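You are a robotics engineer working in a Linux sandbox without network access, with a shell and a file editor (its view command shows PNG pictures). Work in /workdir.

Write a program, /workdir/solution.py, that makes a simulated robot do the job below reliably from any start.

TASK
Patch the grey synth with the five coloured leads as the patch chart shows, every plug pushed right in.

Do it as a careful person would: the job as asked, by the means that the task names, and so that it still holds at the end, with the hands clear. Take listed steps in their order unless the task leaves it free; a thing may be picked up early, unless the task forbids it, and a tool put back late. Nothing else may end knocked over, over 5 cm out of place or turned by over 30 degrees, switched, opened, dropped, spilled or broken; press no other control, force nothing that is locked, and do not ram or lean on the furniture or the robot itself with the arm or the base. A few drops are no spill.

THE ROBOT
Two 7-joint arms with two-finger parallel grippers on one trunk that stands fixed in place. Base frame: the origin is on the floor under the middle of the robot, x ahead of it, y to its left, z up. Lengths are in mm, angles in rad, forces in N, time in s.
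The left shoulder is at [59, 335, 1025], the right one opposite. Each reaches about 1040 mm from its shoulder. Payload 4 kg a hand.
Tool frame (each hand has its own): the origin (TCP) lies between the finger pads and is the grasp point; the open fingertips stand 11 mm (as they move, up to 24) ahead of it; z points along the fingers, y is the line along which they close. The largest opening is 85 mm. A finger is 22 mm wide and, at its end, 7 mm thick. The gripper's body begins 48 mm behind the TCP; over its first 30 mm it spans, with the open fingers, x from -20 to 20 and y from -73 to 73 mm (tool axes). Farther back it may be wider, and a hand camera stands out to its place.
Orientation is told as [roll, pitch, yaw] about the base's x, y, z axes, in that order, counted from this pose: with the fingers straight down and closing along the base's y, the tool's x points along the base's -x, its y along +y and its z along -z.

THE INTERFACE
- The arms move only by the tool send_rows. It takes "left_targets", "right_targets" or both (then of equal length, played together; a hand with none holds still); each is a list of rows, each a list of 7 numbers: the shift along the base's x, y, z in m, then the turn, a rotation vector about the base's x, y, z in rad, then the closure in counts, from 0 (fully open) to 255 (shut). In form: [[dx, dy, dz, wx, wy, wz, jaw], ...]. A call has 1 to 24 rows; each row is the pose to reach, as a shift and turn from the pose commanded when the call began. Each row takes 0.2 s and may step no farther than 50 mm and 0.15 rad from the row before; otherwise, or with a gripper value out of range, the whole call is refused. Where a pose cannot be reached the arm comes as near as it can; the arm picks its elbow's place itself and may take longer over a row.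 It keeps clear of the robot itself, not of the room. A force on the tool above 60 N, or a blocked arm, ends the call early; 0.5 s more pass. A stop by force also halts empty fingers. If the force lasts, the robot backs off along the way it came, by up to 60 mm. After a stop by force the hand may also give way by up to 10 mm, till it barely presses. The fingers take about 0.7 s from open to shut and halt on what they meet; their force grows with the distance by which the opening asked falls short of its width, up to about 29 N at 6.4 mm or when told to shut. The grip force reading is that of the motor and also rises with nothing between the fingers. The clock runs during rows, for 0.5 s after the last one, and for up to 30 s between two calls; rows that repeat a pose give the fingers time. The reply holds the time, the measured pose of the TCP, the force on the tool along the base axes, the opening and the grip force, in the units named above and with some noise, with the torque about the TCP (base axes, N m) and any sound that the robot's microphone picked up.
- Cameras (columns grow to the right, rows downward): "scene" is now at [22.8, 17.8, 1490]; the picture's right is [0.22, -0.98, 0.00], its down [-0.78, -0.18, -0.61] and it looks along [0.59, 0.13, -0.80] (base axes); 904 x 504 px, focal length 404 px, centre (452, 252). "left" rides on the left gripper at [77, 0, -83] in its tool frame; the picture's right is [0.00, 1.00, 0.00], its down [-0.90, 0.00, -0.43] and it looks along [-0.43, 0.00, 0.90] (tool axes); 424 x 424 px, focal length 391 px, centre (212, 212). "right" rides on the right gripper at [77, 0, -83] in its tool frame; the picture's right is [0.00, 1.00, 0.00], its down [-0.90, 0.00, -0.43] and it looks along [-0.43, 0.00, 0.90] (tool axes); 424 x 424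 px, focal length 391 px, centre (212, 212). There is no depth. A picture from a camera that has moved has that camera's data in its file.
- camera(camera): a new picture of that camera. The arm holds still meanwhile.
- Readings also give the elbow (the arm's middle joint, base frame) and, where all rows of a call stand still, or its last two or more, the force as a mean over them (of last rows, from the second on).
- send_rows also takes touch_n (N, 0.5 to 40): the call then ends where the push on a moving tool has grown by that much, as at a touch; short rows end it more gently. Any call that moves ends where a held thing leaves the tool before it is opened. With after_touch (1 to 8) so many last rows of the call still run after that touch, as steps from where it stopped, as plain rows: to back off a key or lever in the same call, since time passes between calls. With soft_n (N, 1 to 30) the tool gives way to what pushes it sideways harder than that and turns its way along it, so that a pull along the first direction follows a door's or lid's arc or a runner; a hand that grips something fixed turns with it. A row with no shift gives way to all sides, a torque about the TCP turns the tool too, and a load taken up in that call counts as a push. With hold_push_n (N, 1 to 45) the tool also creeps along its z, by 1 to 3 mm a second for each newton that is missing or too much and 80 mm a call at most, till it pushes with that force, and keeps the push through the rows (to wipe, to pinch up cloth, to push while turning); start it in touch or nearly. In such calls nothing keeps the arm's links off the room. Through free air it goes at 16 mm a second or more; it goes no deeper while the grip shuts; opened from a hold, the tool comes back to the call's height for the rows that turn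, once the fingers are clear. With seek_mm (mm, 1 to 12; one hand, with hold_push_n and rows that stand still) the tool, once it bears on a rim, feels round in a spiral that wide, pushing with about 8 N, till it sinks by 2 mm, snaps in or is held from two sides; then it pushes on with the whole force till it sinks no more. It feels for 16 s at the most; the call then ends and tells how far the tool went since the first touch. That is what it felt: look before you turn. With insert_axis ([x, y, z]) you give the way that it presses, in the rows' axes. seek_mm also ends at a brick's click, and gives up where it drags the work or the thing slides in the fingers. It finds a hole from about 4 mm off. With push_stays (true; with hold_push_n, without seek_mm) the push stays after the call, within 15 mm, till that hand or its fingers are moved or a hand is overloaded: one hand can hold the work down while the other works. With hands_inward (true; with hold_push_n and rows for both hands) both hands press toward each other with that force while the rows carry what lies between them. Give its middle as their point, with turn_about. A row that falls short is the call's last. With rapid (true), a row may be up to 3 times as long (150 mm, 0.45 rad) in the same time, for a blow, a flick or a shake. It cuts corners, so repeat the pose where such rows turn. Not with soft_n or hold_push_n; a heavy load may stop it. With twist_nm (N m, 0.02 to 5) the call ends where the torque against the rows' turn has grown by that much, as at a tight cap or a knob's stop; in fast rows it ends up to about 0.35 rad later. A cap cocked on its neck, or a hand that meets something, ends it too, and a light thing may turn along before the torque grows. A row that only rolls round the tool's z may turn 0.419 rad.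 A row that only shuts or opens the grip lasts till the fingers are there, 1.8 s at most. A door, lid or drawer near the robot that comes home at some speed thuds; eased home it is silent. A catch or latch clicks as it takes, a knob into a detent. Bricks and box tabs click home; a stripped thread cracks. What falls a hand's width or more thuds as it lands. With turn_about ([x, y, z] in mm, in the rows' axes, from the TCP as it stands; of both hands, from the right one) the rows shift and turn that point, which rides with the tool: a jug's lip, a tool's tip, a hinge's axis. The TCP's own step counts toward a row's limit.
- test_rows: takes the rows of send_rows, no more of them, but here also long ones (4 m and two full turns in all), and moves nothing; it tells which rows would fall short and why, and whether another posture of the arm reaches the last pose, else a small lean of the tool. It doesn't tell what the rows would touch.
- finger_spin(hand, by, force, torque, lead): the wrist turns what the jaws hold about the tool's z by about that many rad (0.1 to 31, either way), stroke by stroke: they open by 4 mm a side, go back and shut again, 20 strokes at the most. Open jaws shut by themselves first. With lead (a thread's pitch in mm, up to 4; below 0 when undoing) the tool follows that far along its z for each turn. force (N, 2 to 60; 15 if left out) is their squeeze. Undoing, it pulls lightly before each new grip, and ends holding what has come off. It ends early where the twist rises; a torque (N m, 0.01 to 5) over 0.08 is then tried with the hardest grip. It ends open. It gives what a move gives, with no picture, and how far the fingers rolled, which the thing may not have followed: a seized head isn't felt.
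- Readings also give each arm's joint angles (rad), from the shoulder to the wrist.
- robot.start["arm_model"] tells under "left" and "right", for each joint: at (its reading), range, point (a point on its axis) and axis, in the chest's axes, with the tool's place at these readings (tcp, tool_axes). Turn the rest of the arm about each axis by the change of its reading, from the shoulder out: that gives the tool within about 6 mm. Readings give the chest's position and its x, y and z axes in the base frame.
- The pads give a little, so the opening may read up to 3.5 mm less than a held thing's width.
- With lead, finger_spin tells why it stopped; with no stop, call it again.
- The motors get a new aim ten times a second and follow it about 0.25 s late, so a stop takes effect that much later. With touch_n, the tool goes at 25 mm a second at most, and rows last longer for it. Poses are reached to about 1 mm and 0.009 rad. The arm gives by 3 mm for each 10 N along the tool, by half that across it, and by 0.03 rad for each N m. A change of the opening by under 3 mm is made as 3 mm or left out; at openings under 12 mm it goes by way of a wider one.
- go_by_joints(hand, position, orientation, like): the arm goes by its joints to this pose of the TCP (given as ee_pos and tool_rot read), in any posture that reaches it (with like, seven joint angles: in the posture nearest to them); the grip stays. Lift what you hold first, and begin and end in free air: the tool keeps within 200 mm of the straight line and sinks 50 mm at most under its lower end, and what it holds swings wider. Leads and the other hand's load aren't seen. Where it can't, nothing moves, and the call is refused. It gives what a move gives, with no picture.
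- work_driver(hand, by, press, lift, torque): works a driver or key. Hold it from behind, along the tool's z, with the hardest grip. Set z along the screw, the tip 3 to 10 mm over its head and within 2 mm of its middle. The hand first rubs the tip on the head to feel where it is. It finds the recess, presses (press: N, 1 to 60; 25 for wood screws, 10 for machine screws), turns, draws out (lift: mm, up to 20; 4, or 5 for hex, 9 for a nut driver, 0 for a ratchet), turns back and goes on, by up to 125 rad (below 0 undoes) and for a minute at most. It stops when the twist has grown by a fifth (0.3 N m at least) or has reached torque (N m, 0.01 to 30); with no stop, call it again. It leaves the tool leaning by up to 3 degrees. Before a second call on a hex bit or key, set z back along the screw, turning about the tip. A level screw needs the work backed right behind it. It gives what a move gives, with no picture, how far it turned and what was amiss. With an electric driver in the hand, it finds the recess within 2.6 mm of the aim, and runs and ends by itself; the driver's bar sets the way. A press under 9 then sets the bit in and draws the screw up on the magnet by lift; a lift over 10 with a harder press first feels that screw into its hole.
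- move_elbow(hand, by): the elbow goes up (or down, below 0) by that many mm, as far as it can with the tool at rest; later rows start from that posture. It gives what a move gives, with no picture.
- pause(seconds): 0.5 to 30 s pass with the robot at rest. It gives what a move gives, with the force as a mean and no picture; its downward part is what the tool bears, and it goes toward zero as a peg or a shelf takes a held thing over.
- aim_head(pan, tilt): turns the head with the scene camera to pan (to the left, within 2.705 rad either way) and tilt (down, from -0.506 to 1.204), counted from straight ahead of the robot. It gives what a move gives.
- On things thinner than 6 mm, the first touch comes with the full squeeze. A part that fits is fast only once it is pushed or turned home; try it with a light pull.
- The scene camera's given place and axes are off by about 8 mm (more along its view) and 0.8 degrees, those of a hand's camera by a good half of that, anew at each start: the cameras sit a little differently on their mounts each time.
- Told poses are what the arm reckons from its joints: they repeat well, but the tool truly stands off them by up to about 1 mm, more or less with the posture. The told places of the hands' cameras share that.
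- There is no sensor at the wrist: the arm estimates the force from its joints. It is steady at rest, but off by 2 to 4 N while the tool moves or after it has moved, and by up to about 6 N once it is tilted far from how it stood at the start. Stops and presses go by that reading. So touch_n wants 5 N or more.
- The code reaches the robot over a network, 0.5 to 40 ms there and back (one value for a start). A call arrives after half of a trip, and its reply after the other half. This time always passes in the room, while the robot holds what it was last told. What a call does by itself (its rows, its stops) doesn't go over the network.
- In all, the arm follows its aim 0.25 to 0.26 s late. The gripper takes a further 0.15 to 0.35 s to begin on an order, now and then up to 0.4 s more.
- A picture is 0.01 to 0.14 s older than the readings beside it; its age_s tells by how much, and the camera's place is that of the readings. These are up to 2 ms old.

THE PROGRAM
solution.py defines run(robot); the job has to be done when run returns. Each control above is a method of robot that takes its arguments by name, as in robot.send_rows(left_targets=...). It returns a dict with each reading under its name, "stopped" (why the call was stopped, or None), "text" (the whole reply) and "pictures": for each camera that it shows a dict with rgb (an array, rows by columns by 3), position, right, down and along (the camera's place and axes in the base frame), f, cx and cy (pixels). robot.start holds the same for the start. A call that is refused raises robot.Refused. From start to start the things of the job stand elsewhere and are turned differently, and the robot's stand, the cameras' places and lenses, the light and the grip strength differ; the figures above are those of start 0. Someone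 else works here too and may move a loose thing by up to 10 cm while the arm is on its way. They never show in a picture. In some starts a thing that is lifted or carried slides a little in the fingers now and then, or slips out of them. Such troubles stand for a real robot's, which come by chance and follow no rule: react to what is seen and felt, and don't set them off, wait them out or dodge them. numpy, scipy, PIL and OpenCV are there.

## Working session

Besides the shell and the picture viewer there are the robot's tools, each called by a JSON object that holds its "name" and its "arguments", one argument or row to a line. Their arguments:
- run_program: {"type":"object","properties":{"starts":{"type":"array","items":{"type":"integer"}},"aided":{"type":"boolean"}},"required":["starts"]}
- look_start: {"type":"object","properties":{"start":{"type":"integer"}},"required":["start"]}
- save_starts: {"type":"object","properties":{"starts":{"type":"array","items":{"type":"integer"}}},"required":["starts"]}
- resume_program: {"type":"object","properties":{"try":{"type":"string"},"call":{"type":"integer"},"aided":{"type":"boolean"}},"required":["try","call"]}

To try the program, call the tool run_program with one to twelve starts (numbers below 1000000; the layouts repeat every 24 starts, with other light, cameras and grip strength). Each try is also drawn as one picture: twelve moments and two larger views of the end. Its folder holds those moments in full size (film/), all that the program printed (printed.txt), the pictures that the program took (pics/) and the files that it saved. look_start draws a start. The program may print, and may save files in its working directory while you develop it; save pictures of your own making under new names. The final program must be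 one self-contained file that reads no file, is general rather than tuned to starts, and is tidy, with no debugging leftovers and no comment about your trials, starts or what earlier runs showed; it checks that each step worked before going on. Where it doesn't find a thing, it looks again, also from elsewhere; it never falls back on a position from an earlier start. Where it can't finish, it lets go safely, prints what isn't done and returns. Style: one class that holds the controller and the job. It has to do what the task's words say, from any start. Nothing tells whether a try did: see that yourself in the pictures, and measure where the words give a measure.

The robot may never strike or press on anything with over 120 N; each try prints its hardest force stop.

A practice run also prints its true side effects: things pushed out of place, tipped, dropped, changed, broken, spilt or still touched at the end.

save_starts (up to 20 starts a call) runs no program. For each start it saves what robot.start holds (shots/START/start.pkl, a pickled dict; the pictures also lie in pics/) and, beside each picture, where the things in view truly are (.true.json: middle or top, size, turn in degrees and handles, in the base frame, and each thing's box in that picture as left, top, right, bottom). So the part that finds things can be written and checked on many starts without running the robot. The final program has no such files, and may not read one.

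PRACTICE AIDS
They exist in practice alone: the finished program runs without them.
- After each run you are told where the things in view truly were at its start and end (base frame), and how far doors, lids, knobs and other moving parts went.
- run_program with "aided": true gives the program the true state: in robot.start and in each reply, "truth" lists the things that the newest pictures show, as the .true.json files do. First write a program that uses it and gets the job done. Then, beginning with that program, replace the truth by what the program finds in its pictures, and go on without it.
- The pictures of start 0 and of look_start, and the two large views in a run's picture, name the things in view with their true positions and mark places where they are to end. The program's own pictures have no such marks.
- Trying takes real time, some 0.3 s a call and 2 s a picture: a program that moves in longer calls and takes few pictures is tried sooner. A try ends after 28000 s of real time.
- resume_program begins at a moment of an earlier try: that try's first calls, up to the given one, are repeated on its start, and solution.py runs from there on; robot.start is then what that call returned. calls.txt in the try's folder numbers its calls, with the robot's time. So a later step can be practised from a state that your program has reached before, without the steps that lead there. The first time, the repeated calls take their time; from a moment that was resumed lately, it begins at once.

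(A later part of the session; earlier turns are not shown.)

```bash
cd /workdir && cat src/f_act.py | sed -n 48,349p
```

```text
    def lifting(self, low):
        """The poses by which a lead is lifted till it hangs free; the plug's tail dips, so that cords slide off it."""
        u, d, _ = self.local(low[:3])
        top = self.at([u, np.clip(d, 100, 130), HANG_HEIGHT])
        top[:2] = max(top[0], 450), np.clip(top[1], -80, self.wall - 70)
        dipped = np.r_[low[:5], max(low[5], HANG_TILT)]
        return [dipped if self.reaches(dipped, tip_in(GRIPS[0])) else low, np.r_[top, 0, 0, HANG_TILT]]

    def in_front(self, jack):
        """The pose of a plug's tip from which the hand looks at a jack."""
        return self.facing(JACKS[jack, 0], 55, CARRY_HEIGHT + 10, 0.42)

    def way_to(self, jack, start, landing):
        """The poses of a plug's tip from the table to the front of a jack.

        With a landing path the whole lead is lifted, and draped over the others so that its second plug lies free.
        """
        low = raised(start, CARRY_HEIGHT)
        return [*(self.lifting(low) + landing if landing else [low]), self.in_front(jack)]

    def deliver(self, colour, hold, jack, landing, start):
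        """Carries a plug to its jack and pushes it home; if that fails, lays it down at the start of its way."""
        if landing:
            self.drapes.append((colour, landing[0]))
        if self.carry(*self.way_to(jack, self.pose(hold.tip), landing), point=hold.tip) and self.insert(hold, jack):
            self.filled[jack] = colour
            self.checked &= len(self.filled) < 2 * len(COLOURS)
        else:
            self.put_back(start, hold.tip)

    def put_back(self, start, tip):
        """Lowers the plug, if it is still in the hand, to a pose of its tip on the table."""
        here = self.pose(tip)
        if self.state['left_grip_width'] < PLUG_RADIUS:
            return
        over = [raised(pose, max(here[2] - TABLE, CARRY_HEIGHT)) for pose in (here, start)]
        if np.linalg.norm(here[:2] - start[:2]) > 15:
            self.travel(*over, point=tip, step=15)
        self.travel(start + np.r_[20 * UP, 0, 0, 0], point=tip, step=15)
        self.carry(start + np.r_[4 * UP, 0, 0, 0], point=tip)

    def lean_at(self, jack):
        return lean_for(jack, frozenset(self.filled))

    def jack_axes(self, jack):
        """The directions into a jack, and to the right and up as the hand leans there."""
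        return hand_axes(self.panel[2], self.lean_at(jack), 0) * [1, 1, -1]

    def jack_pose(self, jack, tilt, *offset):
        """The hand's pose, told for the pin's tip, at an offset along a jack's axes."""
        place = self.at(JACKS[jack]) + np.median(self.offsets, 0) + self.jack_axes(jack) @ offset
        return np.r_[place, self.panel[2], self.lean_at(jack), tilt]

    def pushing(self, jack, tilt):
        """The poses, told for the pin's tip, between which the hand rocks a plug home."""
        return [self.jack_pose(jack, tilt + rock, PIN_LENGTH, 0, 0) for rock in (-ROCK, ROCK)]

    def depth(self, tip, jack):
        """How far the tip of the pin is past a jack's mouth."""
        return (self.pose(tip)[:3] - self.at(JACKS[jack])) @ ahead(self.panel[2])

    def rock(self, tip):
        """Rocks the pushing hand about the pin, which frees one that binds in its jack."""
        place, axes = self.tool()
        swings = ROCK * np.sin(np.arange(1, 9) * np.pi / 4)
        turns = np.r_[np.outer(swings, axes[:, 1]), np.outer(0.57 * swings, axes[:, 2]), np.zeros((1, 3))]
        frames = [(place, turn @ axes) for turn in Rotation.from_rotvec(turns).as_matrix()]
        self.note('', (n := (~self.safe(self.foresee(self.posture(), frames))).sum()), 'ROCK CUT', quiet=not n)
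        self.send(np.c_[0 * turns, turns * self.safe(self.foresee(self.posture(), frames))],
                  turn_about=(axes @ tip - 8 * ahead(self.panel[2])).tolist())

    def push_home(self, tip, jack, pushed, unloaded, snapped=False):
        """Pushes and rocks a plug on from the depth commanded so far, and eases off. Tells whether it snapped in.

        The snap comes a little before the end, so the push lasts till the plug goes no deeper.
        """
        forward, _, up = self.jack_axes(jack).T
        way, depth = forward + 0.08 * up, self.depth(tip, jack)
        for target in np.repeat((12, 16, 19.5, 22, 25, 28), 2):
            if target == pushed:
                self.rock(tip)
            else:
                self.nudge((target - pushed) * way)
            pushed, before, depth = target, depth, self.depth(tip, jack)
            self.note(' push', pushed, (self.pose(tip)[:3] - self.at(JACKS[jack])) @ self.jack_axes(jack), self.force() - unloaded, 'SNAP' * self.heard('snap'))
            snapped |= self.heard('snap') and depth > PIN_LENGTH - 6
            if self.state['stopped']:
                return snapped
            home = snapped and pushed > depth + 4 and depth < before + 0.5
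            jammed = depth < pushed / 2 - 1.5 or (unloaded - self.force()) @ forward > PUSH_FORCE
            if home or jammed or depth > PIN_LENGTH + 3:
                break
        self.nudge((depth + 1 - pushed) * way, step=4)
        return snapped

    def feel_for(self, hold, jack):
        """Probes till the pin enters a jack. Gives the force before that and the pin's offset; None if it doesn't."""
        forward, _, up = self.jack_axes(jack).T
        for right, high in PROBES:
            aim = self.jack_pose(jack, hold.tilt, -4, right, high)
            self.travel(aim, point=hold.tip, step=3, rest=2)
            if self.state['left_grip_width'] < PLUG_RADIUS or not self.settle(aim, hold.tip):
                self.note('   unsettled', self.pose(hold.tip) - aim)
                return None
            unloaded = self.force()
            self.nudge(11 * forward)
            self.note(' probe', right, high, round(hold.tilt, 2), (self.pose(hold.tip)[:3] - self.at(JACKS[jack])) @ self.jack_axes(jack), self.force() - unloaded, 'roll', round(aim[4], 2))
            if (depth := self.depth(hold.tip, jack)) > 3:
                return unloaded, self.pose(hold.tip)[:3] - self.at(JACKS[jack]) - depth * forward + SAG * up
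            self.nudge(-11 * forward, step=4)
        return None

    def insert(self, hold, jack):
        """From in front of a jack, pushes the plug home; else ends there again.

        If the pin jams in the mouth, the hand sweeps any cord down from the jack and tilts for a dip of the plug.
        """
        forward, _, up = self.jack_axes(jack).T
        level, dips, sweep = hold.tilt, list(DIPS), [(-12, 0, 0)]
        while dips:
            hold.tilt = level + dips.pop(0)
            self.checked = self.follow_panel(self.look())
            over = self.jack_pose(jack, hold.tilt, -14, 0, CARRY_HEIGHT + 5 - JACKS[jack, 2])
            if not self.checked:
                return False
            self.shift_elbow(tool_frames([self.pose(hold.tip), over, *self.pushing(jack, hold.tilt)], hold.tip))
            entered = (self.carry(over, *(self.jack_pose(jack, hold.tilt, *offset) for offset in sweep), point=hold.tip)
                       and self.feel_for(hold, jack))
            if entered:
                unloaded, offset = entered
                if self.push_home(hold.tip, jack, 7, unloaded):
                    self.offsets.append(offset)
                    return True
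                shift = offset - np.median(self.offsets, 0)
                hold.tip, sweep = hold.tip - shift @ self.tool()[1], [(-6, 0, 15), (-6, 0, -14), (-6, 0, 0)]
                dips.sort(key=lambda dip: abs(dip - shift @ up / PIN_LENGTH))
            self.nudge(-max(self.depth(hold.tip, jack) + 14, 0) * forward, step=4)
            if not (self.travel(over, self.in_front(jack), point=hold.tip, step=12, rest=3) and entered):
                break
        self.checked = False
        return False

    def grip_at_jack(self, jack, out=0.0, then=()):
        """Grips a plug that stands in a jack, that far out. Gives its tip and tilt in the hand; None if it has none."""
        grip = next(iter(self.grips_at(jack, self.filled)), None)
        if grip is None:
            return None
        over, on = (self.jack_pose(jack, grip[0], PIN_LENGTH - out, 0, height) for height in (50, 0))
        high = over + np.r_[90 * UP, 0, 0, 0]
        hold, self.jaw = SimpleNamespace(tip=tip_in(grip), tilt=grip[0]), FOR_PLUG
        if not (self.fly(*(shifted(pose, -hold.tip) for pose in (high, *self.pushing(jack, hold.tilt), *then)))
                and self.travel(over, point=hold.tip, step=25) and self.carry(on, point=hold.tip)):
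            return None
        hold.unloaded = self.force()
        self.set_jaw(SHUT)
        return hold if abs(self.set_jaw(SHUT) - 2 * PLUG_RADIUS) < 2 else None

    def press_in(self, jack, out):
        """Pushes home a plug that stands that far out of its jack; one that is nearly in won't snap again."""
        self.presses[jack] += 1
        if hold := self.grip_at_jack(jack, out):
            self.push_home(hold.tip, jack, PIN_LENGTH - out, hold.unloaded, snapped=out < 5)
        self.let_go()

    def unplug(self, hold, jack):
        """Draws the plug in the hand out of its jack and clear of the others. Tells whether it came."""
        forward, popped, self.checked = ahead(self.panel[2]), self.popped, False
        for _ in range(8):
            self.nudge(-3 * forward)
            self.note(' pull', self.depth(hold.tip, jack), self.force() - hold.unloaded)
            if (self.force() - hold.unloaded) @ forward > PUSH_FORCE:
                self.nudge((PIN_LENGTH - self.depth(hold.tip, jack) + 7) * forward)
                return False
        self.popped = popped
        del self.filled[jack]
        return True

    def drape_again(self, colour):
        """Takes a lead's first plug out and back by another way, as the fingers can't get at its second one."""
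        _, jack, landing = self.plan([colour])
        self.note('==', colour, 'again', jack, self.local(landing[0][:3]).round())
        hold = self.grip_at_jack(jack, then=self.way_to(jack, self.in_front(jack), landing))
        if hold and self.unplug(hold, jack):
            self.carry(self.jack_pose(jack, hold.tilt, -18, 0, CARRY_HEIGHT - JACKS[jack, 2]), point=hold.tip)
            self.deliver(colour, hold, jack, landing, self.facing(JACKS[jack, 0], 180, PLUG_RADIUS, hold.tilt))
        self.let_go()

    def lay_out(self, colour):
        """Tows a lead whose plugs the fingers can't get at to where they can. Tells whether it did.

        If it catches, the hand goes back before it lets go, so that no loop stays tight round the fingers.
        """
        self.setbacks[colour] += 1
        self.note('==', colour, 'lay')
        if not (rough := self.tow_for(colour)):
            return False
        self.attempts.append((colour, rough[0]))
        self.look_closely(rough[0], rough[1:], TCP)
        way = self.tow_for(colour, near=rough[0])
        self.note('pinch at', self.uv(rough[0][[0, 1, 3]]), way and self.uv(way[0][[0, 1, 3]]), rough[0][5])
        if pinched := bool(way) and abs(self.grip(way[0], FOR_CORD) - 2 * CORD_RADIUS) < 2:
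            self.note('tow', self.state['left_grip_width'], *(self.local(p[:3])[:2].round() for p in way))
            if not self.carry(*way[1:]):
                self.carry(way[1])
        self.let_go()
        return pinched

    # ------------------------------------------------------------------ the job

    def check_panel(self):
        """Sees where the synth is and which plugs are in, and presses any that stands out."""
        places = np.array([-110, 0, 125])
        for _ in range(2):
            views = self.look_from(*[self.panel_station(u, self.panel[2]) for u in places])
            if self.follow_panel(*views):
                break
            self.find_panel()
        empty = {jack for view in views for jack in self.sight_jacks(view)}
        self.filled = {jack: colour for jack, colour in self.filled.items() if jack not in empty}
        outs = {jack: self.stands_out(views[np.abs(places - JACKS[jack, 0]).argmin()], jack) for jack in self.filled}
        self.note('inspect', *(f'{self.filled[jack][0]}{jack}:{out:.1f}' for jack, out in outs.items()))
        self.proud = [jack for jack, out in outs.items() if out > (3 if self.presses[jack] else 1.5)]
        self.checked, self.popped = True, False
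        for jack in self.proud:
            if self.presses[jack] < 2:
                self.press_in(jack, outs[jack])
                self.checked = False

    def place(self, plug, jack, landing):
        """Takes a plug to its jack, if a close look bears out that the fingers have room for it."""
        self.note('==', plug.colour, jack, self.uv(plug.pose), 'room', round(self.room_at(plug)), 'landing', landing and self.local(landing[0][:3]).round())
        grips = self.grips_at(jack, self.filled)
        grasp = self.grasp_for(plug.pose, grips)
        hold = held(plug.pose, grasp)
        way = self.way_to(jack, shifted(grasp, hold.tip), landing)
        self.look_closely(grasp, way + self.pushing(jack, hold.tilt), hold.tip)
        found = [other for other in self.ready_plugs(plug.colour, grips)
                 if np.linalg.norm((other.pose - plug.pose)[:2]) < 35 and np.cos((other.pose - plug.pose)[2]) > 0.8]
        self.note('close', [(self.uv(other.pose), round(other.score, 2), round(self.room_at(other))) for other in self.loose_plugs(plug.colour)], len(found))
        self.attempts.append((plug.colour, plug.pose))
        if found:
            closer = self.grasp_for(found[0].pose, grips)
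            closer[3] = nearest_turn(closer[3], grasp[3])
            if abs(self.grip(closer, FOR_PLUG) - 2 * PLUG_RADIUS) < 2:
                self.note('shut', self.state['left_grip_width'])
                hold = held(found[0].pose, self.pose())
                self.deliver(plug.colour, hold, jack, landing, self.pose(hold.tip))
            self.let_go()

    def next_step(self):
        """The lead to deal with next, its jack and, if both its plugs are loose, the path that lays down the other."""
        for colour in COLOURS:
            if len(empty := self.empty_jacks(colour)) == 1:
                return colour, *empty, None
        return self.plan([colour for colour in COLOURS if self.empty_jacks(colour)])

    def advance(self, searched):
        """Does what the map calls for. Tells whether that may have moved a lead."""
        colour, jack, landing = self.next_step()
        if plugs := self.ready_plugs(colour, self.grips_at(jack, self.filled)):
            self.place(plugs[0], jack, landing)
            return True
        if not (searched or self.loose_plugs(colour)):
            return False
        if landing:
            return self.lay_out(colour)
        self.drape_again(colour)
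        return True

    def patch_all(self):
        """Returns once all the plugs are in and have been looked over."""
        self.clear_the_stage()
        self.patch = self.find_patch(self.find_panel())
        self.note('panel', self.panel, self.mount, 'wall', round(self.wall), 'edge', round(self.edge), self.patch)
        searches = 0
        for _ in range(ROUNDS):
            if self.popped or not self.checked:
                self.check_panel()
            elif len(self.filled) == 2 * len(COLOURS):
                return
            elif not self.survey(searches % len(SURVEYS)):
                self.note('no jacks seen')
                self.checked, searches = False, searches + 1
            else:
                searches = 0 if self.advance(searched=searches > 0) else searches + 1
        raise RuntimeError('too many attempts failed')

    def run(self):
        try:
            self.patch_all()
        except (RuntimeError, self.robot.Refused) as trouble:
            print(f'Stopped: {trouble}.')
        for colour in COLOURS:
            if sum(plug == colour and jack not in self.proud for jack, plug in self.filled.items()) < 2:
                print(f'Not done: the {colour} lead has a plug that is not right in.')
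        self.let_go()
        self.fly(PARKED)


def run(robot):
    Patcher(robot).run()
```

```bash
cd /workdir && cat src/a_head.py src/b_move.py
```

```text
"""Patches the synth as its chart shows, one plug at a time, with the left hand.

Lengths are in mm, angles in rad. A hand pose is [x, y, z, yaw, roll, tilt]: the camera side of the
hand faces the heading yaw, the fingers point ahead by tilt, and the hand leans to its right by roll.
Places at the synth are (u, d, h): right of the panel's middle, in front of it and over the table.
"""
from functools import cache
from itertools import permutations
from types import SimpleNamespace

import cv2
import numpy as np
from scipy import ndimage
from scipy.optimize import least_squares
from scipy.spatial import KDTree
from scipy.spatial.transform import Rotation

TABLE = 730.0
UP = np.array([0.0, 0.0, 1.0])

# The hand, in its tool frame.
TCP = np.zeros(3)
LENS = np.array([77.0, 0.0, -83.0])
FINGER_REACH, FINGER_HALF_WIDTH = 23.5, 11.0
FINGERTIP = np.array([0.0, 0.0, FINGER_REACH])
OPEN, FOR_PLUG, FOR_CORD, SHUT = 0, 196, 214, 255
# Cross-sections (z, x from, x to, half-width in y) of the nearly shut hand and wrist, and of the camera.
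HAND_SECTIONS = ((23, -11, 11, 18), (0, -13, 13, 25), (-26, -16, 16, 41), (-62, -16, 16, 64), (-90, -36, 36, 46),
                 (-140, -42, 42, 42), (-160, -48, 80, 50), (-360, -48, 48, 55))
CAMERA_SECTIONS = ((-72, 55, 102, 24), (-115, 55, 112, 24))
# Ways to take a plug, the best first: the hand's tilt, and how far ahead of the plug's middle the fingers reach.
GRIPS = ((0.26, 9.0), (0.26, 4.0), (0.39, 5.0), (0.52, 6.0))
CORD_GRIPS = ((0.0, 11.0), (0.26, 16.0))
LEAN = np.radians(30)

# The left arm: how near and far its wrist can be from the shoulder, and the room that its elbow needs.
SHOULDER, WRIST = np.array([59.0, 335.0, 1025.0]), np.array([0.0, 0.0, -309.0])
WRIST_RANGE, ELBOW_RADIUS, HEAD_ROOM = (260.0, 712.0), 75.0, 170.0
AMPLE, MM_A_RAD = 65.0, 200.0     # a posture's margin that is enough, and what a joint's angle counts for in it
SWING_LIMIT = 190.0               # if the tool would stray farther, the robot takes a way of its own
HOME, HOME_POSTURE = np.array([520.0, 200.0, 1010.0, 0.0, 0.0, 0.15]), np.array([0.3, 0.3, 0.0, 1.7, 0.0, 1.0, -0.3])
PARKED = np.array([360.0, 340.0, 1120.0, 0.0, 0.0, 0.0])      # clear of the work and of the head camera's view

# The synth. Jacks 0 to 6 are the upper row and 7 to 13 the lower one, each from the left.
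SYNTH_HALF_WIDTH, SYNTH_DEPTH, SYNTH_HEIGHT = 158.0, 99.0, 100.0
JACKS = np.array([(-123.5 + 38 * k + 19 * row, 0, 72.5 - 35 * row) for row in (0, 1) for k in range(7)])

# How unsure the panel's x, y and yaw and the hand camera's seat are: at first, and once they have been measured.
UNKNOWN, SHIFTED = np.array([20, 20, 0.1] + [8] * 3 + [0.016] * 3), np.array([4, 4, 0.01] + [0] * 6)

# The chart draws the panel enlarged on a leaning card, its upper jacks at this height.
CHART_SCALE, CHART_LEAN, CHART_HEIGHT = 1.3, np.radians(30), 125.0

# A plug, along its axis from its middle.
PIN_TIP, BARREL_FRONT, BARREL_BACK, BOOT_END = 27.0, 13.0, -17.0, -27.0
PLUG_RADIUS, CORD_RADIUS, PIN_LENGTH = 6.0, 1.45, PIN_TIP - BARREL_FRONT

# A lead that is held by one plug: the height at which it hangs free, and where the tip of the other one then is.
HANG_HEIGHT, HANG_TILT = 360.0, 0.5
HANGS_BEHIND, HANGS_BELOW = 85.0, 315.0
LEASH = 225.0           # how far from the cord's end at a jack its other end may be laid

CRUISE_HEIGHT = 180.0   # over any loop that stands up from the panel
CARRY_HEIGHT, TOW_HEIGHT = 95.0, 18.0
SHORTEST_LEG = 40.0     # how near to a plug's middle its cord can be pinched
TOW_LIMIT = 320.0       # the least x to which a cord is towed
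SNAG_FORCE = 8.0
PUSH_FORCE = 24.0       # more would shift the synth
ROCK = 0.07             # by how much the hand tilts to and fro while it pushes
SAG = 1.2               # how far the pin's tip dips under a light push
# Where the pin feels for a jack (right, up), and the dips that a plug may have in the fingers.
PROBES = sorted(((1.8 * column, 2.0 * row + column % 2) for column in range(-2, 3) for row in range(-4, 4)),
                key=lambda offset: np.hypot(1.5 * offset[0], offset[1] - 0.3))[:27]
DIPS = (0.0, 0.13, -0.1, 0.26)
ROOM = 18.0             # free space that the fingers need beside a plug's axis
ROUNDS = 60
# Where the table is mapped from: how far to either side, in front of the panel and up.
SURVEYS = ((190, 90, 370), (270, 190, 370), (260, 10, 330), (110, 130, 280))

# Hue, its tolerance and the saturation of the coloured leads.
HUES = {'red': (2, 14, 0.66), 'yellow': (46, 11, 0.72), 'green': (130, 35, 0.44), 'blue': (219, 20, 0.60)}
COLOURS = (*HUES, 'white')


def ahead(yaw):
    """The level unit vector with that heading."""
    return np.array([np.cos(yaw), np.sin(yaw), 0.0])


def hand_axes(yaw, roll, tilt):
    """The tool's axes, as columns."""
    return Rotation.from_euler('ZXY', [yaw, roll, -tilt]).as_matrix() * [1, -1, -1]


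def nearest_turn(angle, reference):
    """The same direction as angle, within half a turn of reference."""
    return reference + (angle - reference + np.pi) % (2 * np.pi) - np.pi


def shifted(pose, point):
    """A hand's pose, told for another point of its tool frame."""
    return np.r_[pose[:3] + hand_axes(*pose[3:]) @ point, pose[3:]]


def raised(pose, height):
    """A pose, lifted to that height over the table if it is lower."""
    return np.r_[pose[:2], max(pose[2], TABLE + height), pose[3:]]


def tool_frames(poses, point=TCP, step=45.0):
    """The tool's places and axes, a row apart, that take a point of it through the poses."""
    poses = np.array(poses, float)
    path = [poses[0]]
    for stop in poses[1:]:
        turn = np.abs(stop[3:] - path[-1][3:]).sum()
        way = np.linalg.norm(stop[:3] - path[-1][:3]) + turn * np.linalg.norm(point)
        path += list(np.linspace(path[-1], stop, 2 + int(max(way / step, turn / 0.14)))[1:])
    return [(pose[:3] - hand_axes(*pose[3:]) @ point, hand_axes(*pose[3:])) for pose in path]


def grid(*ranges):
    """All combinations of the given values, one to a row."""
    return np.stack(np.meshgrid(*ranges, indexing='ij'), -1).reshape(-1, len(ranges)).astype(float)


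def batches(rows, size=10000):
    return np.array_split(rows, 1 + len(rows) // size)


def span(half, step):
    return np.arange(-half, half + step / 2, step)


def placed(points, poses):
    """Points (ahead, left, ...) of a thing at each of its poses (x, y, yaw): poses by points by coordinates."""
    points, poses = np.asarray(points, float), np.atleast_2d(poses)
    cos, sin = np.cos(poses[:, 2:3]), np.sin(poses[:, 2:3])
    result = np.repeat(points[None], len(poses), 0)
    result[..., 0] = poses[:, 0:1] + cos * points[:, 0] - sin * points[:, 1]
    result[..., 1] = poses[:, 1:2] + sin * points[:, 0] + cos * points[:, 1]
    return result


def relative(points, pose):
    """How far ahead and to the left of a pose (x, y, yaw) the points are."""
    return placed(points[:, :2] - pose[:2], [0, 0, -pose[2]])[0].T


def polyline(*corners, step=4.0):
    """Points along the straight lines from corner to corner."""
    return np.concatenate([np.linspace(a, b, 2 + int(np.linalg.norm(np.subtract(b, a)) / step))
                           for a, b in zip(corners, corners[1:])])


def heading(offsets):
    return np.arctan2(offsets[..., 1], offsets[..., 0])


def risk(room, doubt):
    """The chance that the fingers find too little room, where so much is expected."""
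    return 1 / (1 + np.exp((room - ROOM) / doubt))


def cheapest(options):
    """Of some pairs of a cost and a choice, the one that costs least."""
    return min(options, key=lambda option: option[0], default=(np.inf, None))


def unit(vector):
    return vector / np.linalg.norm(vector)


def hand_outline():
    """Points along the edges of the hand, in its tool frame."""
    return np.concatenate([polyline(*[(section[x], y * section[3], section[0]) for section in sections], step=12)
                           for sections in (HAND_SECTIONS, CAMERA_SECTIONS) for x in (1, 2) for y in (-1, 0, 1)])


@cache
def lean_for(jack, filled):
    """The roll with which the hand passes the plugs in the filled jacks round a jack; None if there is none."""
    u, _, h = (JACKS[list(filled - {jack})] - JACKS[jack]).T
    z, _, _, half_width = np.transpose(HAND_SECTIONS)
    for lean in (0, LEAN, -LEAN):
        aside, up = u * np.cos(lean) - h * np.sin(lean), u * np.sin(lean) + h * np.cos(lean)
        if (np.abs(aside) > PLUG_RADIUS + np.interp(up, FINGER_REACH - 2 - z, half_width, left=-np.inf)).all():
            return lean
    return None


def swivel(postures):
    """How far the upper arm is turned about itself; beyond a quarter turn the elbow goes behind the shoulder."""
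    return np.abs(postures[..., [0, 2]]).max(-1)


def camera_pose(x, y, z, yaw, tilt):
    """The hand's pose that has its camera at a place."""
    return shifted(np.array([x, y, z, yaw, 0, tilt]), -LENS)


def table_grasp(pose, tilt, front):
    """The hand's pose with its fingertips just over the table, reaching to front ahead of a pose (x, y, yaw)."""
    low = FINGER_REACH * np.cos(tilt) + FINGER_HALF_WIDTH * np.sin(tilt)
    fore = FINGER_REACH * np.sin(tilt) + FINGER_HALF_WIDTH * np.cos(tilt)
    yaw = nearest_turn(pose[2], heading(pose[:2] - SHOULDER[:2]) + 0.25)
    return np.r_[np.r_[pose[:2], TABLE + low + 0.8] + ahead(yaw) * (front - fore), yaw, 0, tilt]


def held(pose, grasp):
    """A plug at a pose (x, y, yaw) on the table as a grasp holds it: its tip in the tool frame and the hand's tilt."""
    tip = np.r_[pose[:2], TABLE + PLUG_RADIUS] + PIN_TIP * ahead(grasp[3])
    return SimpleNamespace(tip=(tip - grasp[:3]) @ hand_axes(*grasp[3:]) * [1, 0, 1], tilt=grasp[5])


def tip_in(grip):
    """Where in the tool frame a grip holds the tip of a plug."""
    return held(np.zeros(3), table_grasp(np.zeros(3), *grip)).tip


def sample(image, pixels):
    """The image's values at pixels (..., column and row); zero outside it."""
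    return ndimage.map_coordinates(image, np.moveaxis(pixels[..., ::-1], -1, 0), order=1)


def tints(rgb):
    """For each coloured lead, how well each pixel fits its colour, from 0 to 1; then hue and saturation."""
    hue, saturation, value = cv2.split(cv2.cvtColor(rgb / np.float32(255), cv2.COLOR_RGB2HSV))
    saturation = saturation * value / (value + 0.05)
    fits = {}
    for colour, (middle, tolerance, full) in HUES.items():
        off = np.abs((hue - middle + 180) % 360 - 180)
        fits[colour] = np.clip((saturation / full - 0.2) / 0.65, 0, 1) * np.clip(3 - 2.5 * off / tolerance, 0, 1)
    return fits, hue, saturation


def bright_strips(light, tinted, known):
    """How much each pixel of a map looks like part of a bright thing that is no wider than a plug, from 0 to 1."""
    light = cv2.GaussianBlur(light, (0, 0), 0.8)
    usual = ndimage.percentile_filter(np.where(known, light, np.median(light[known]))[2::5, 2::5], 70, 11)
    bare = np.where(cv2.dilate(tinted, np.ones((5, 5))) < 0.4, light, cv2.resize(usual, light.shape[::-1]))
    ground = cv2.morphologyEx(np.where(known, bare, np.float32(255)), cv2.MORPH_OPEN,
                              cv2.getStructuringElement(cv2.MORPH_ELLIPSE, (17, 17)))
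    return np.clip((light / (ground + 1) - 1.14) / 0.26, 0, 1)


class Patcher:
    """Finds the synth, reads its chart, and patches it lead by lead."""

    def __init__(self, robot):
        self.robot = robot
        self.state = robot.start
        self.jaw = OPEN
        self.yaw = 0.0                # the hand's last yaw, which tells which way round it has turned
        self.mount = np.zeros(6)      # how the hand camera truly sits: shift and turn in its own axes
        self.panel = None             # x, y and yaw of the foot of the panel's middle
        self.chart = None             # x, y and yaw of the drawing on the chart
        self.patch = {}               # colour: its two jacks
        self.filled = {}              # jack: colour
        self.proud = []               # the jacks whose plugs stood out when last looked at
        self.checked = True           # whether the synth and its plugs are known to be as noted
        self.popped = False           # whether a plug was heard coming out since they were looked at
        self.wall = SHOULDER[1] + 120     # the y of the wall on the left; taken as close till it is seen
        self.edge = None              # the x of the table's front edge
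        self.offsets = [SAG / 2 * UP]     # from jacks as seen to where the pin was best aimed
        self.map = None
        self.attempts = []            # (colour, place) of each plug or cord that has been tried for
        self.drapes = []              # (colour, place) from which each lead has been let down
        self.setbacks = dict.fromkeys(COLOURS, 0)     # how often each lead had to be laid out or was not found
        self.presses = [0] * len(JACKS)               # how often the plug in each jack has been pressed again
        self.outline = hand_outline()

    # ------------------------------------------------------------------ moving

    def tool(self, hand='left'):
        """The measured place and axes of a tool."""
        turn = Rotation.from_euler('xyz', self.state[hand + '_tool_rot']).as_matrix()
        return np.array(self.state[hand + '_ee_pos'], float), turn * [-1, 1, -1]

    def pose(self, point=TCP):
        """The left hand's pose, told for a point of its tool frame."""
        place, axes = self.tool()
        yaw, roll, pitch = Rotation.from_matrix(axes * [1, -1, -1]).as_euler('ZXY')
        return np.r_[place + axes @ point, nearest_turn(yaw, self.yaw), roll, -pitch]

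    def send(self, rows, **options):
        """Sends rows of a shift and a turn to the left hand, which keeps its grip."""
        self.state = self.robot.send_rows(left_targets=[[*map(float, row), self.jaw] for row in rows], **options)
        self.yaw = self.pose()[3]
        self.popped |= self.heard('pop')

    def heard(self, sound):
        return any(line.startswith('heard') and sound in line for line in self.state['text'].splitlines())

    def travel(self, *stops, point=TCP, step=45.0, rest=1, **options):
        """Takes a point of the tool through the poses given. Tells whether it arrived."""
        frames = tool_frames([self.pose(point), *stops], point, step)
        frames += frames[-1:] * rest
        while len(frames) > 1:
            if len(self.safe_part(frames[:21])) < len(frames[:21]):
                self.shift_elbow(frames[:21])
            (place, axes), *following = self.safe_part(frames[:21])
            if not following:
                return False
            self.send([np.r_[(p - place) / 1000, Rotation.from_matrix(a @ axes.T).as_rotvec()] for p, a in following],
                      **options)
            if self.state['stopped'] or np.linalg.norm(self.tool()[0] - following[-1][0]) > 12:
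                return False
            frames = frames[len(following):]
        miss = self.pose(point) - stops[-1]
        return np.linalg.norm(miss[:3]) < 4 and np.linalg.norm(miss[3:]) < 0.04

    def settle(self, pose, point=TCP):
        """Takes out what little is left between the measured pose and the one wanted. Tells whether it is little."""
        for _ in range(2):
            miss = self.pose(point) - pose
            if np.linalg.norm(miss[:3]) > 3:
                return False
            if np.linalg.norm(miss[:3]) > 0.4 or np.linalg.norm(miss[3:]) > 0.006:
                self.travel(pose, point=point, step=5)
        return np.linalg.norm((self.pose(point) - pose)[:3]) < 2.5

    def nudge(self, shift, step=2.5, rest=2):
        """Shifts the commanded pose, which differs from the measured one while the hand pushes."""
        count = 1 + int(np.linalg.norm(shift) / step)
        self.send([np.r_[np.asarray(shift) * min(k / count, 1) / 1000, 0, 0, 0] for k in range(1, count + rest + 1)])

    def set_jaw(self, jaw):
        """Moves the fingers and gives their opening."""
        self.jaw = jaw
        self.send([np.zeros(6)] * 2)
        return self.state['left_grip_width']

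    def force(self):
        return np.array(self.state['left_wrist_force'], float)

    def posture(self):
        return np.array([self.state['left_joint angles']], float)

    def arm(self, postures):
        """For each row of joint angles: the joints' places, how they move the tool, and the tool's place and axes."""
        model = self.robot.start['arm_model']['left']
        turn = np.tile(np.transpose(self.state['chest axes']), (len(postures), 1, 1))
        shift, joints, spins = self.state['chest position'], [], []
        for point, axis, angles in zip(model['point'], model['axis'], (postures - model['at']).T):
            joints.append(turn @ point + shift)
            spins.append(turn @ axis)
            turn = Rotation.from_rotvec(spins[-1] * angles[:, None]).as_matrix() @ turn
            shift = joints[-1] - turn @ point
        joints, spins, tcp = np.stack(joints, 1), np.stack(spins, 1), turn @ model['tcp'] + shift
        effects = np.concatenate([np.cross(spins, tcp[:, None] - joints) / 1000, spins], 2)
        return joints, effects, tcp, turn @ np.transpose(model['tool_axes'])

    def foresee(self, postures, frames):
        """What becomes of each posture at each of the tool frames, which the arm follows by the least joint motion."""
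        course = []
        for place, axes in frames:
            for _ in range(2):
                _, effects, tcp, tool = self.arm(postures)
                miss = np.c_[(place - tcp) / 1000, Rotation.from_matrix(axes @ tool.transpose(0, 2, 1)).as_rotvec()]
                damped = effects.transpose(0, 2, 1) @ effects + 2e-4 * np.eye(6)
                postures = postures + (effects @ np.linalg.solve(damped, miss[..., None]))[..., 0]
            course.append(postures)
        return np.array(course)

    def margins(self, postures):
        """How far each posture keeps the elbow from the wall and the head, and the joints from their ends."""
        low, high = np.transpose(self.robot.start['arm_model']['left']['range'])
        x, y, _ = self.arm(postures.reshape(-1, 7))[0][:, 3].T.reshape(3, *postures.shape[:-1])
        return np.minimum.reduce([self.wall - ELBOW_RADIUS - y, np.hypot(x, y) - HEAD_ROOM,
                                  MM_A_RAD * np.minimum(postures - low, high - postures).min(-1)])

    def safe(self, postures):
        """Whether each posture has a margin, or at least about as much as the present one."""
        return self.margins(postures) > min(self.margins(self.posture())[0] - 4, 0)

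    def safe_part(self, frames):
        """The first tool frames, as far as the arm keeps its margins."""
        return frames[:1 + np.cumprod(self.safe(self.foresee(self.posture(), frames[1:]))).sum()]

    def ease(self, postures, frames):
        """The least margin of each posture along the frames; also from a straight wrist, where it would flip."""
        course = self.foresee(postures, frames)
        return np.minimum(self.margins(course), MM_A_RAD * np.abs(course[..., 5])).min(0)

    def better_postures(self, least, pose, *then):
        """The postures at a pose that the arm can swing to, with more ease for the poses to follow; the best first."""
        guesses = HOME_POSTURE + np.outer(span(1.8, 0.15), [0.7, 0, 1, 0, -0.3, 0, 0])
        postures = self.foresee(guesses, tool_frames([HOME] * 3 + [pose] * 3))[-1]
        flipped = postures * [1, 1, 1, 1, 1, -1, 1] + np.pi * np.array([0, 0, 0, 0, 1, 0, 1])
        postures = nearest_turn(np.r_[postures, flipped], 0)
        swings = np.linspace(self.posture(), postures, 12)[1:]
        _, _, places, axes = self.arm(swings.reshape(-1, 7))
        hands = (places[:, None] + self.outline[::4] @ axes.transpose(0, 2, 1)).reshape(*swings.shape[:2], -1, 3)
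        strays = KDTree(polyline(self.tool()[0], pose[:3])).query(places)[0].reshape(swings.shape[:2])
        free = ((hands[..., 1] < self.wall - 4) & (hands[..., 2] > TABLE + CRUISE_HEIGHT - 60)).all((0, 2))
        free &= (self.safe(swings) & (strays < SWING_LIMIT)).all(0) & (swivel(postures) < np.pi / 2)
        scores = np.minimum(self.ease(postures, tool_frames([pose, *then])), AMPLE) - 4 * np.abs(postures[:, 4])
        self.note('   posture', round(least), '->', round(scores[free].max(initial=-999)))
        return [postures[index] for index in np.argsort(-scores) if free[index] and scores[index] > least]

    def swing(self, pose, posture):
        """Takes the hand to a pose by the joints. Tells whether the robot would."""
        turn = Rotation.from_matrix(hand_axes(*pose[3:]) * [-1, 1, -1]).as_euler('xyz')
        try:
            self.state = self.robot.go_by_joints(hand='left', position=pose[:3].tolist(), orientation=turn.tolist(),
                                                 like=posture.tolist())
        except self.robot.Refused:
            self.note('   REFUSED', pose, posture)
            return False
        self.yaw = pose[3]
        return True

    def shift_elbow(self, frames):
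        """With the tool at rest, moves the elbow in small steps to where it suits the tool frames to follow."""
        pose, idle = self.pose(), np.linalg.svd(self.arm(self.posture())[1][0])[0][:, -1]
        options = []
        for step in (idle, -idle):
            way = self.posture()
            while len(way) < 10 and self.safe(way).all() and swivel(way[-1]) <= max(swivel(way[0]), np.pi / 2):
                options.append((3 * len(way) - min(self.ease(way[-1:], frames)[0], AMPLE), way[1:]))
                way = np.r_[way, self.foresee(way[-1:] + 0.25 * unit(step), frames[:1])[0]]
                step = way[-1] - way[-2]
        self.note('   elbow', round(options[0][0]), '->', round(cheapest(options)[0]), n := len(cheapest(options)[1]), quiet=not n and options[0][0] < -30)
        for posture in cheapest(options)[1]:
            if not self.swing(pose, posture):
                break

    def fly(self, pose, *then):
        """Takes the empty hand over the leads to a pose, if need be in a new posture that suits the poses to follow."""
        if self.pose()[2] < TABLE + CRUISE_HEIGHT - 10:
            self.travel(raised(self.pose(), CRUISE_HEIGHT), step=25)
        over = raised(pose, CRUISE_HEIGHT)
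        as_it_is = self.ease(self.posture(), tool_frames([self.pose(), over, pose, *then]))[0]
        if as_it_is < AMPLE - 15:
            for posture in self.better_postures(as_it_is, over, pose, *then):
                if self.swing(over, posture):
                    break
        return self.travel(over, pose, rest=3)

    def clear_the_stage(self):
        """Parks the right hand and takes the left one home, where its camera is on the far side.

        It goes by way of an upright upper arm, about which the shoulder can unwind without swinging the elbow out.
        """
        shift = (np.array([380, -400, 1120]) - self.tool('right')[0]) / 1000
        count = 1 + int(np.linalg.norm(shift) / 0.045)
        self.state = self.robot.send_rows(
            right_targets=[[*map(float, shift * k / count), 0, 0, 0, OPEN] for k in range(1, count + 1)])
        first, *_, last = self.posture()[0]
        upright = np.array([[first, 0, first - 0.4, np.pi / 2, 0, np.pi / 2, last]])
        _, _, (place,), (axes,) = self.arm(upright)
        self.swing(np.r_[place, heading(axes[:, 0]), 0, 0], *upright)
        self.swing(HOME, HOME_POSTURE)
```

```bash
cd /workdir && python3 - <<'E'
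import glob,re,numpy as np
rows=[]
for f in sorted(glob.glob('runs/0[2-5]*/log.txt')):
    L=open(f).read().splitlines()
    for i,l in enumerate(L):
        m=re.search(r'down \[([^\]]*)\] \[([^\]]*)\]',l)
        if m:
            a=[float(x) for x in m.group(1).split()];b=[float(x) for x in m.group(2).split()]
            nxt=L[i+1] if i+1<len(L) else ''
            rows.append((f.split('/')[1],a[2],b[2],nxt[:60]))
print(len(rows))
z=np.array([r[1] for r in rows]);F=np.array([r[2] for r in rows])
print(np.percentile(z,[1,10,50,90,99]),np.percentile(F,[1,10,50,90,99]))
for r in rows:
    if r[1]>1.1 or r[2]>5: print(r)
E
```

```text
1746
[-0.54 -0.3   0.06  0.5   1.16] [-2.  -0.6  0.7  2.4  4.2]
('024_start67', 1.9, 2.1, '[438]    posture 35 -> 35 [-0.34 -0.16 -0.08  2.35 -0.31  0.')
('024_start67', 2.5, 7.1, '[497]    posture 17 -> 32 [ 0.12  0.25 -0.38  2.35  1.33  0.')
('024_start67', 1.8, 3.7, '[542]    posture 18 -> 32 [ 0.12  0.25 -0.38  2.35  1.33  0.')
('024_start67', 2.4, 5.8, '[564] loose W(-166, 120, -108) W(-179, 132, -108)')
('024_start67', 2.1, 4.1, '[609]    posture 26 -> 32 [ 0.12  0.25 -0.38  2.35  1.33  0.')
('024_start67', 2.5, 4.8, '[632] loose W(-166, 120, -107) W(-179, 132, -108)')
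('024_start67', 2.7, 3.7, '[642]    posture 35 -> 35 [-0.34 -0.16 -0.08  2.35 -0.31  0.')
('028_start68', 3.0, 5.9, '[15] tow 2.8 [ 72. 156.] [ 72. 156.] [ 77. 147.] [209. 188.]')
('033_start150276', 0.2, 5.2, '[264] tow 2.9 [ 13. 191.] [ 13. 191.] [ 13. 201.] [-178.  14')
('033_start150476', 2.7, 3.9, '[323] tow 3.0 [ 82. 153.] [ 82. 153.] [ 87. 144.] [213. 199.')
('036_start200017', 3.8, 8.9, '[328]    NOT ARRIVED [556.22 155.67 920.    -0.53   0.     0')
('036_start200021', 1.16, 3.1, '[299] shut 12.1')
('057_start500021', 1.26, 4.6, '[43] shut 12.1')
('057_start500021', 1.96, 4.6, '[100] loose R(-31, 99, 10) R(-67, 108, 15) Y(165, 102, 6) Y(')
('057_start500021', 1.86, 3.9, '[114] loose R(-31, 99, 10) R(-67, 107, 13) Y(165, 102, 6) Y(')
('057_start500057', 1.56, 3.7, '[40] shut 11.9')
('057_start500057', 1.16, 1.8, '[112] shut 11.9')
('057_start500057', 1.36, 2.2, '[153] shut 11.6')
('057_start500057', 1.36, 4.2, '[189] shut 11.6')
('057_start500057', 1.16, 2.5, '[225] shut 11.9')
('057_start500057', 1.16, 3.7, '[261] shut 11.9')
('057_start500057', 1.16, 4.1, '[299] shut 11.9')
```

```bash
cd /workdir && python3 - <<'E'
import glob,re,numpy as np
out=[]
for f in sorted(glob.glob('runs/0[2-5]*/log.txt')):
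    L=open(f).read().splitlines()
    z=[];F=[]
    for i,l in enumerate(L):
        m=re.search(r'down \[([^\]]*)\] \[([^\]]*)\]',l)
        if m and i+1<len(L) and 'shut' in L[i+1]:
            a=[float(x) for x in m.group(1).split()];b=[float(x) for x in m.group(2).split()]
            z.append(a[2]);F.append(b[2])
    if len(z)>4: out.append((np.median(z),np.max(z),np.median(F),f.split('/')[1]))
out.sort()
print(len(out)); print(np.round([o[0] for o in out],2))
for o in out[-12:]: print(o)
E
grep -h "panel" runs/057_*/log.txt | cut -c1-200 | head -20
```

```text
151
[-0.39 -0.34 -0.29 -0.24 -0.24 -0.24 -0.24 -0.24 -0.24 -0.24 -0.19 -0.19
 -0.19 -0.14 -0.14 -0.14 -0.14 -0.14 -0.14 -0.14 -0.14 -0.14 -0.14 -0.14
 -0.14 -0.09 -0.09 -0.09 -0.09 -0.09 -0.09 -0.09 -0.09 -0.09 -0.09 -0.09
 -0.09 -0.09 -0.09 -0.09 -0.04 -0.04 -0.04 -0.04 -0.04 -0.04 -0.04 -0.04
 -0.04 -0.04 -0.04 -0.04 -0.04 -0.04 -0.04 -0.04 -0.04 -0.04 -0.04 -0.04
 -0.04 -0.04 -0.04 -0.04 -0.04 -0.04 -0.04 -0.04 -0.04 -0.04 -0.04 -0.04
 -0.04 -0.04 -0.04 -0.04 -0.04  0.01  0.01  0.01  0.01  0.01  0.01  0.01
  0.01  0.01  0.01  0.06  0.06  0.06  0.06  0.06  0.06  0.06  0.06  0.06
  0.06  0.06  0.06  0.06  0.06  0.06  0.06  0.07  0.11  0.11  0.11  0.11
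  0.11  0.11  0.11  0.11  0.11  0.12  0.16  0.16  0.16  0.16  0.16  0.16
  0.16  0.16  0.16  0.16  0.16  0.16  0.16  0.16  0.16  0.2   0.21  0.21
  0.21  0.21  0.21  0.21  0.21  0.26  0.26  0.26  0.26  0.27  0.36  0.36
  0.41  0.46  0.51  0.56  0.61  0.86  1.16]
(np.float64(0.26), np.float64(0.46), np.float64(-0.09999999999999999), '039_start240014')
(np.float64(0.26), np.float64(0.46), np.float64(0.7), '057_start500030')
(np.float64(0.27), np.float64(0.46), np.float64(0.4), '039_start240018')
(np.float64(0.36), np.float64(0.76), np.float64(1.35), '020_start4')
(np.float64(0.36), np.float64(0.76), np.float64(1.6), '024_start52')
(np.float64(0.41000000000000003), np.float64(0.66), np.float64(0.9), '021_start4')
(np.float64(0.46), np.float64(0.66), np.float64(1.15), '029_start3601')
(np.float64(0.51), np.float64(1.06), np.float64(1.75), '045_start264022')
(np.float64(0.56), np.float64(0.86), np.float64(0.7), '032_start1072')
(np.float64(0.6100000000000001), np.float64(0.86), np.float64(3.6), '032_start150051')
(np.float64(0.86), np.float64(1.16), np.float64(2.1500000000000004), '036_start200021')
(np.float64(1.16), np.float64(1.56), np.float64(3.7), '057_start500057')
[28] panel [710.97 155.58   0.03] [-2.15  1.67 -3.67 -0.   -0.    0.  ] wall 492 edge 388 {'red': (0, 9), 'yellow': (4, 7), 'green': (5, 10), 'blue': (3, 11), 'white': (6, 13)}
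[26] panel [611.13 143.97   0.03] [ 1.13 -3.95  3.54  0.    0.   -0.01] wall 502 edge 337 {'red': (0, 9), 'yellow': (4, 7), 'green': (5, 10), 'blue': (3, 11), 'white': (6, 13)}
[27] panel [621.82 106.91  -0.16] [-3.51 -1.55 -0.36 -0.   -0.   -0.  ] wall 489 edge 344 {'red': (0, 9), 'yellow': (4, 7), 'green': (5, 10), 'blue': (3, 11), 'white': (6, 13)}
[26] panel [719.26 141.68  -0.17] [ 5.99  2.76  4.95  0.   -0.01  0.  ] wall 484 edge 395 {'red': (0, 9), 'yellow': (4, 7), 'green': (5, 10), 'blue': (3, 11), 'white': (6, 13)}
[26] panel [617.55 127.62  -0.07] [-1.31 -0.02  1.68  0.   -0.    0.  ] wall 538 edge 343 {'red': (0, 9), 'yellow': (4, 7), 'green': (5, 10), 'blue': (3, 11), 'white': (6, 13)}
[27] panel [710.48 131.72  -0.18] [-0.23 -4.89 -4.38  0.    0.   -0.  ] wall 490 edge 391 {'red': (0, 9), 'yellow': (4, 7), 'green': (5, 10), 'blue': (3, 11), 'white': (6, 13)}
[24] panel [664.5  116.53   0.01] [-3.61 -3.2  -3.79 -0.    0.01  0.01] wall 491 edge 393 {'red': (0, 9), 'yellow': (4, 7), 'green': (5, 10), 'blue': (3, 11), 'white': (6, 13)}
[28] panel [698.66 152.48   0.08] [ 2.54 -2.18 13.11 -0.   -0.    0.  ] wall 494 edge 389 {'red': (0, 9), 'yellow': (4, 7), 'green': (5, 10), 'blue': (3, 11), 'white': (6, 13)}
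[25] panel [676.57 168.34   0.19] [ 4.53 -2.89 -5.72  0.   -0.01 -0.  ] wall 588 edge 394 {'red': (0, 9), 'yellow': (4, 7), 'green': (5, 10), 'blue': (3, 11), 'white': (6, 13)}
[26] panel [713.81 203.33  -0.13] [-2.19 -4.7   5.84  0.    0.01 -0.  ] wall 589 edge 395 {'red': (0, 9), 'yellow': (4, 7), 'green': (5, 10), 'blue': (3, 11), 'white': (6, 13)}
[25] panel [679.96 100.32  -0.16] [-1.85 -1.84  2.2  -0.01 -0.01 -0.  ] wall 494 edge 397 {'red': (0, 9), 'yellow': (4, 7), 'green': (5, 10), 'blue': (3, 11), 'white': (6, 13)}
[24] panel [660.15 131.89  -0.02] [ 0.15 -2.85  0.36  0.    0.01  0.01] wall 484 edge 396 {'red': (0, 9), 'yellow': (4, 7), 'green': (5, 10), 'blue': (3, 11), 'white': (6, 13)}
```

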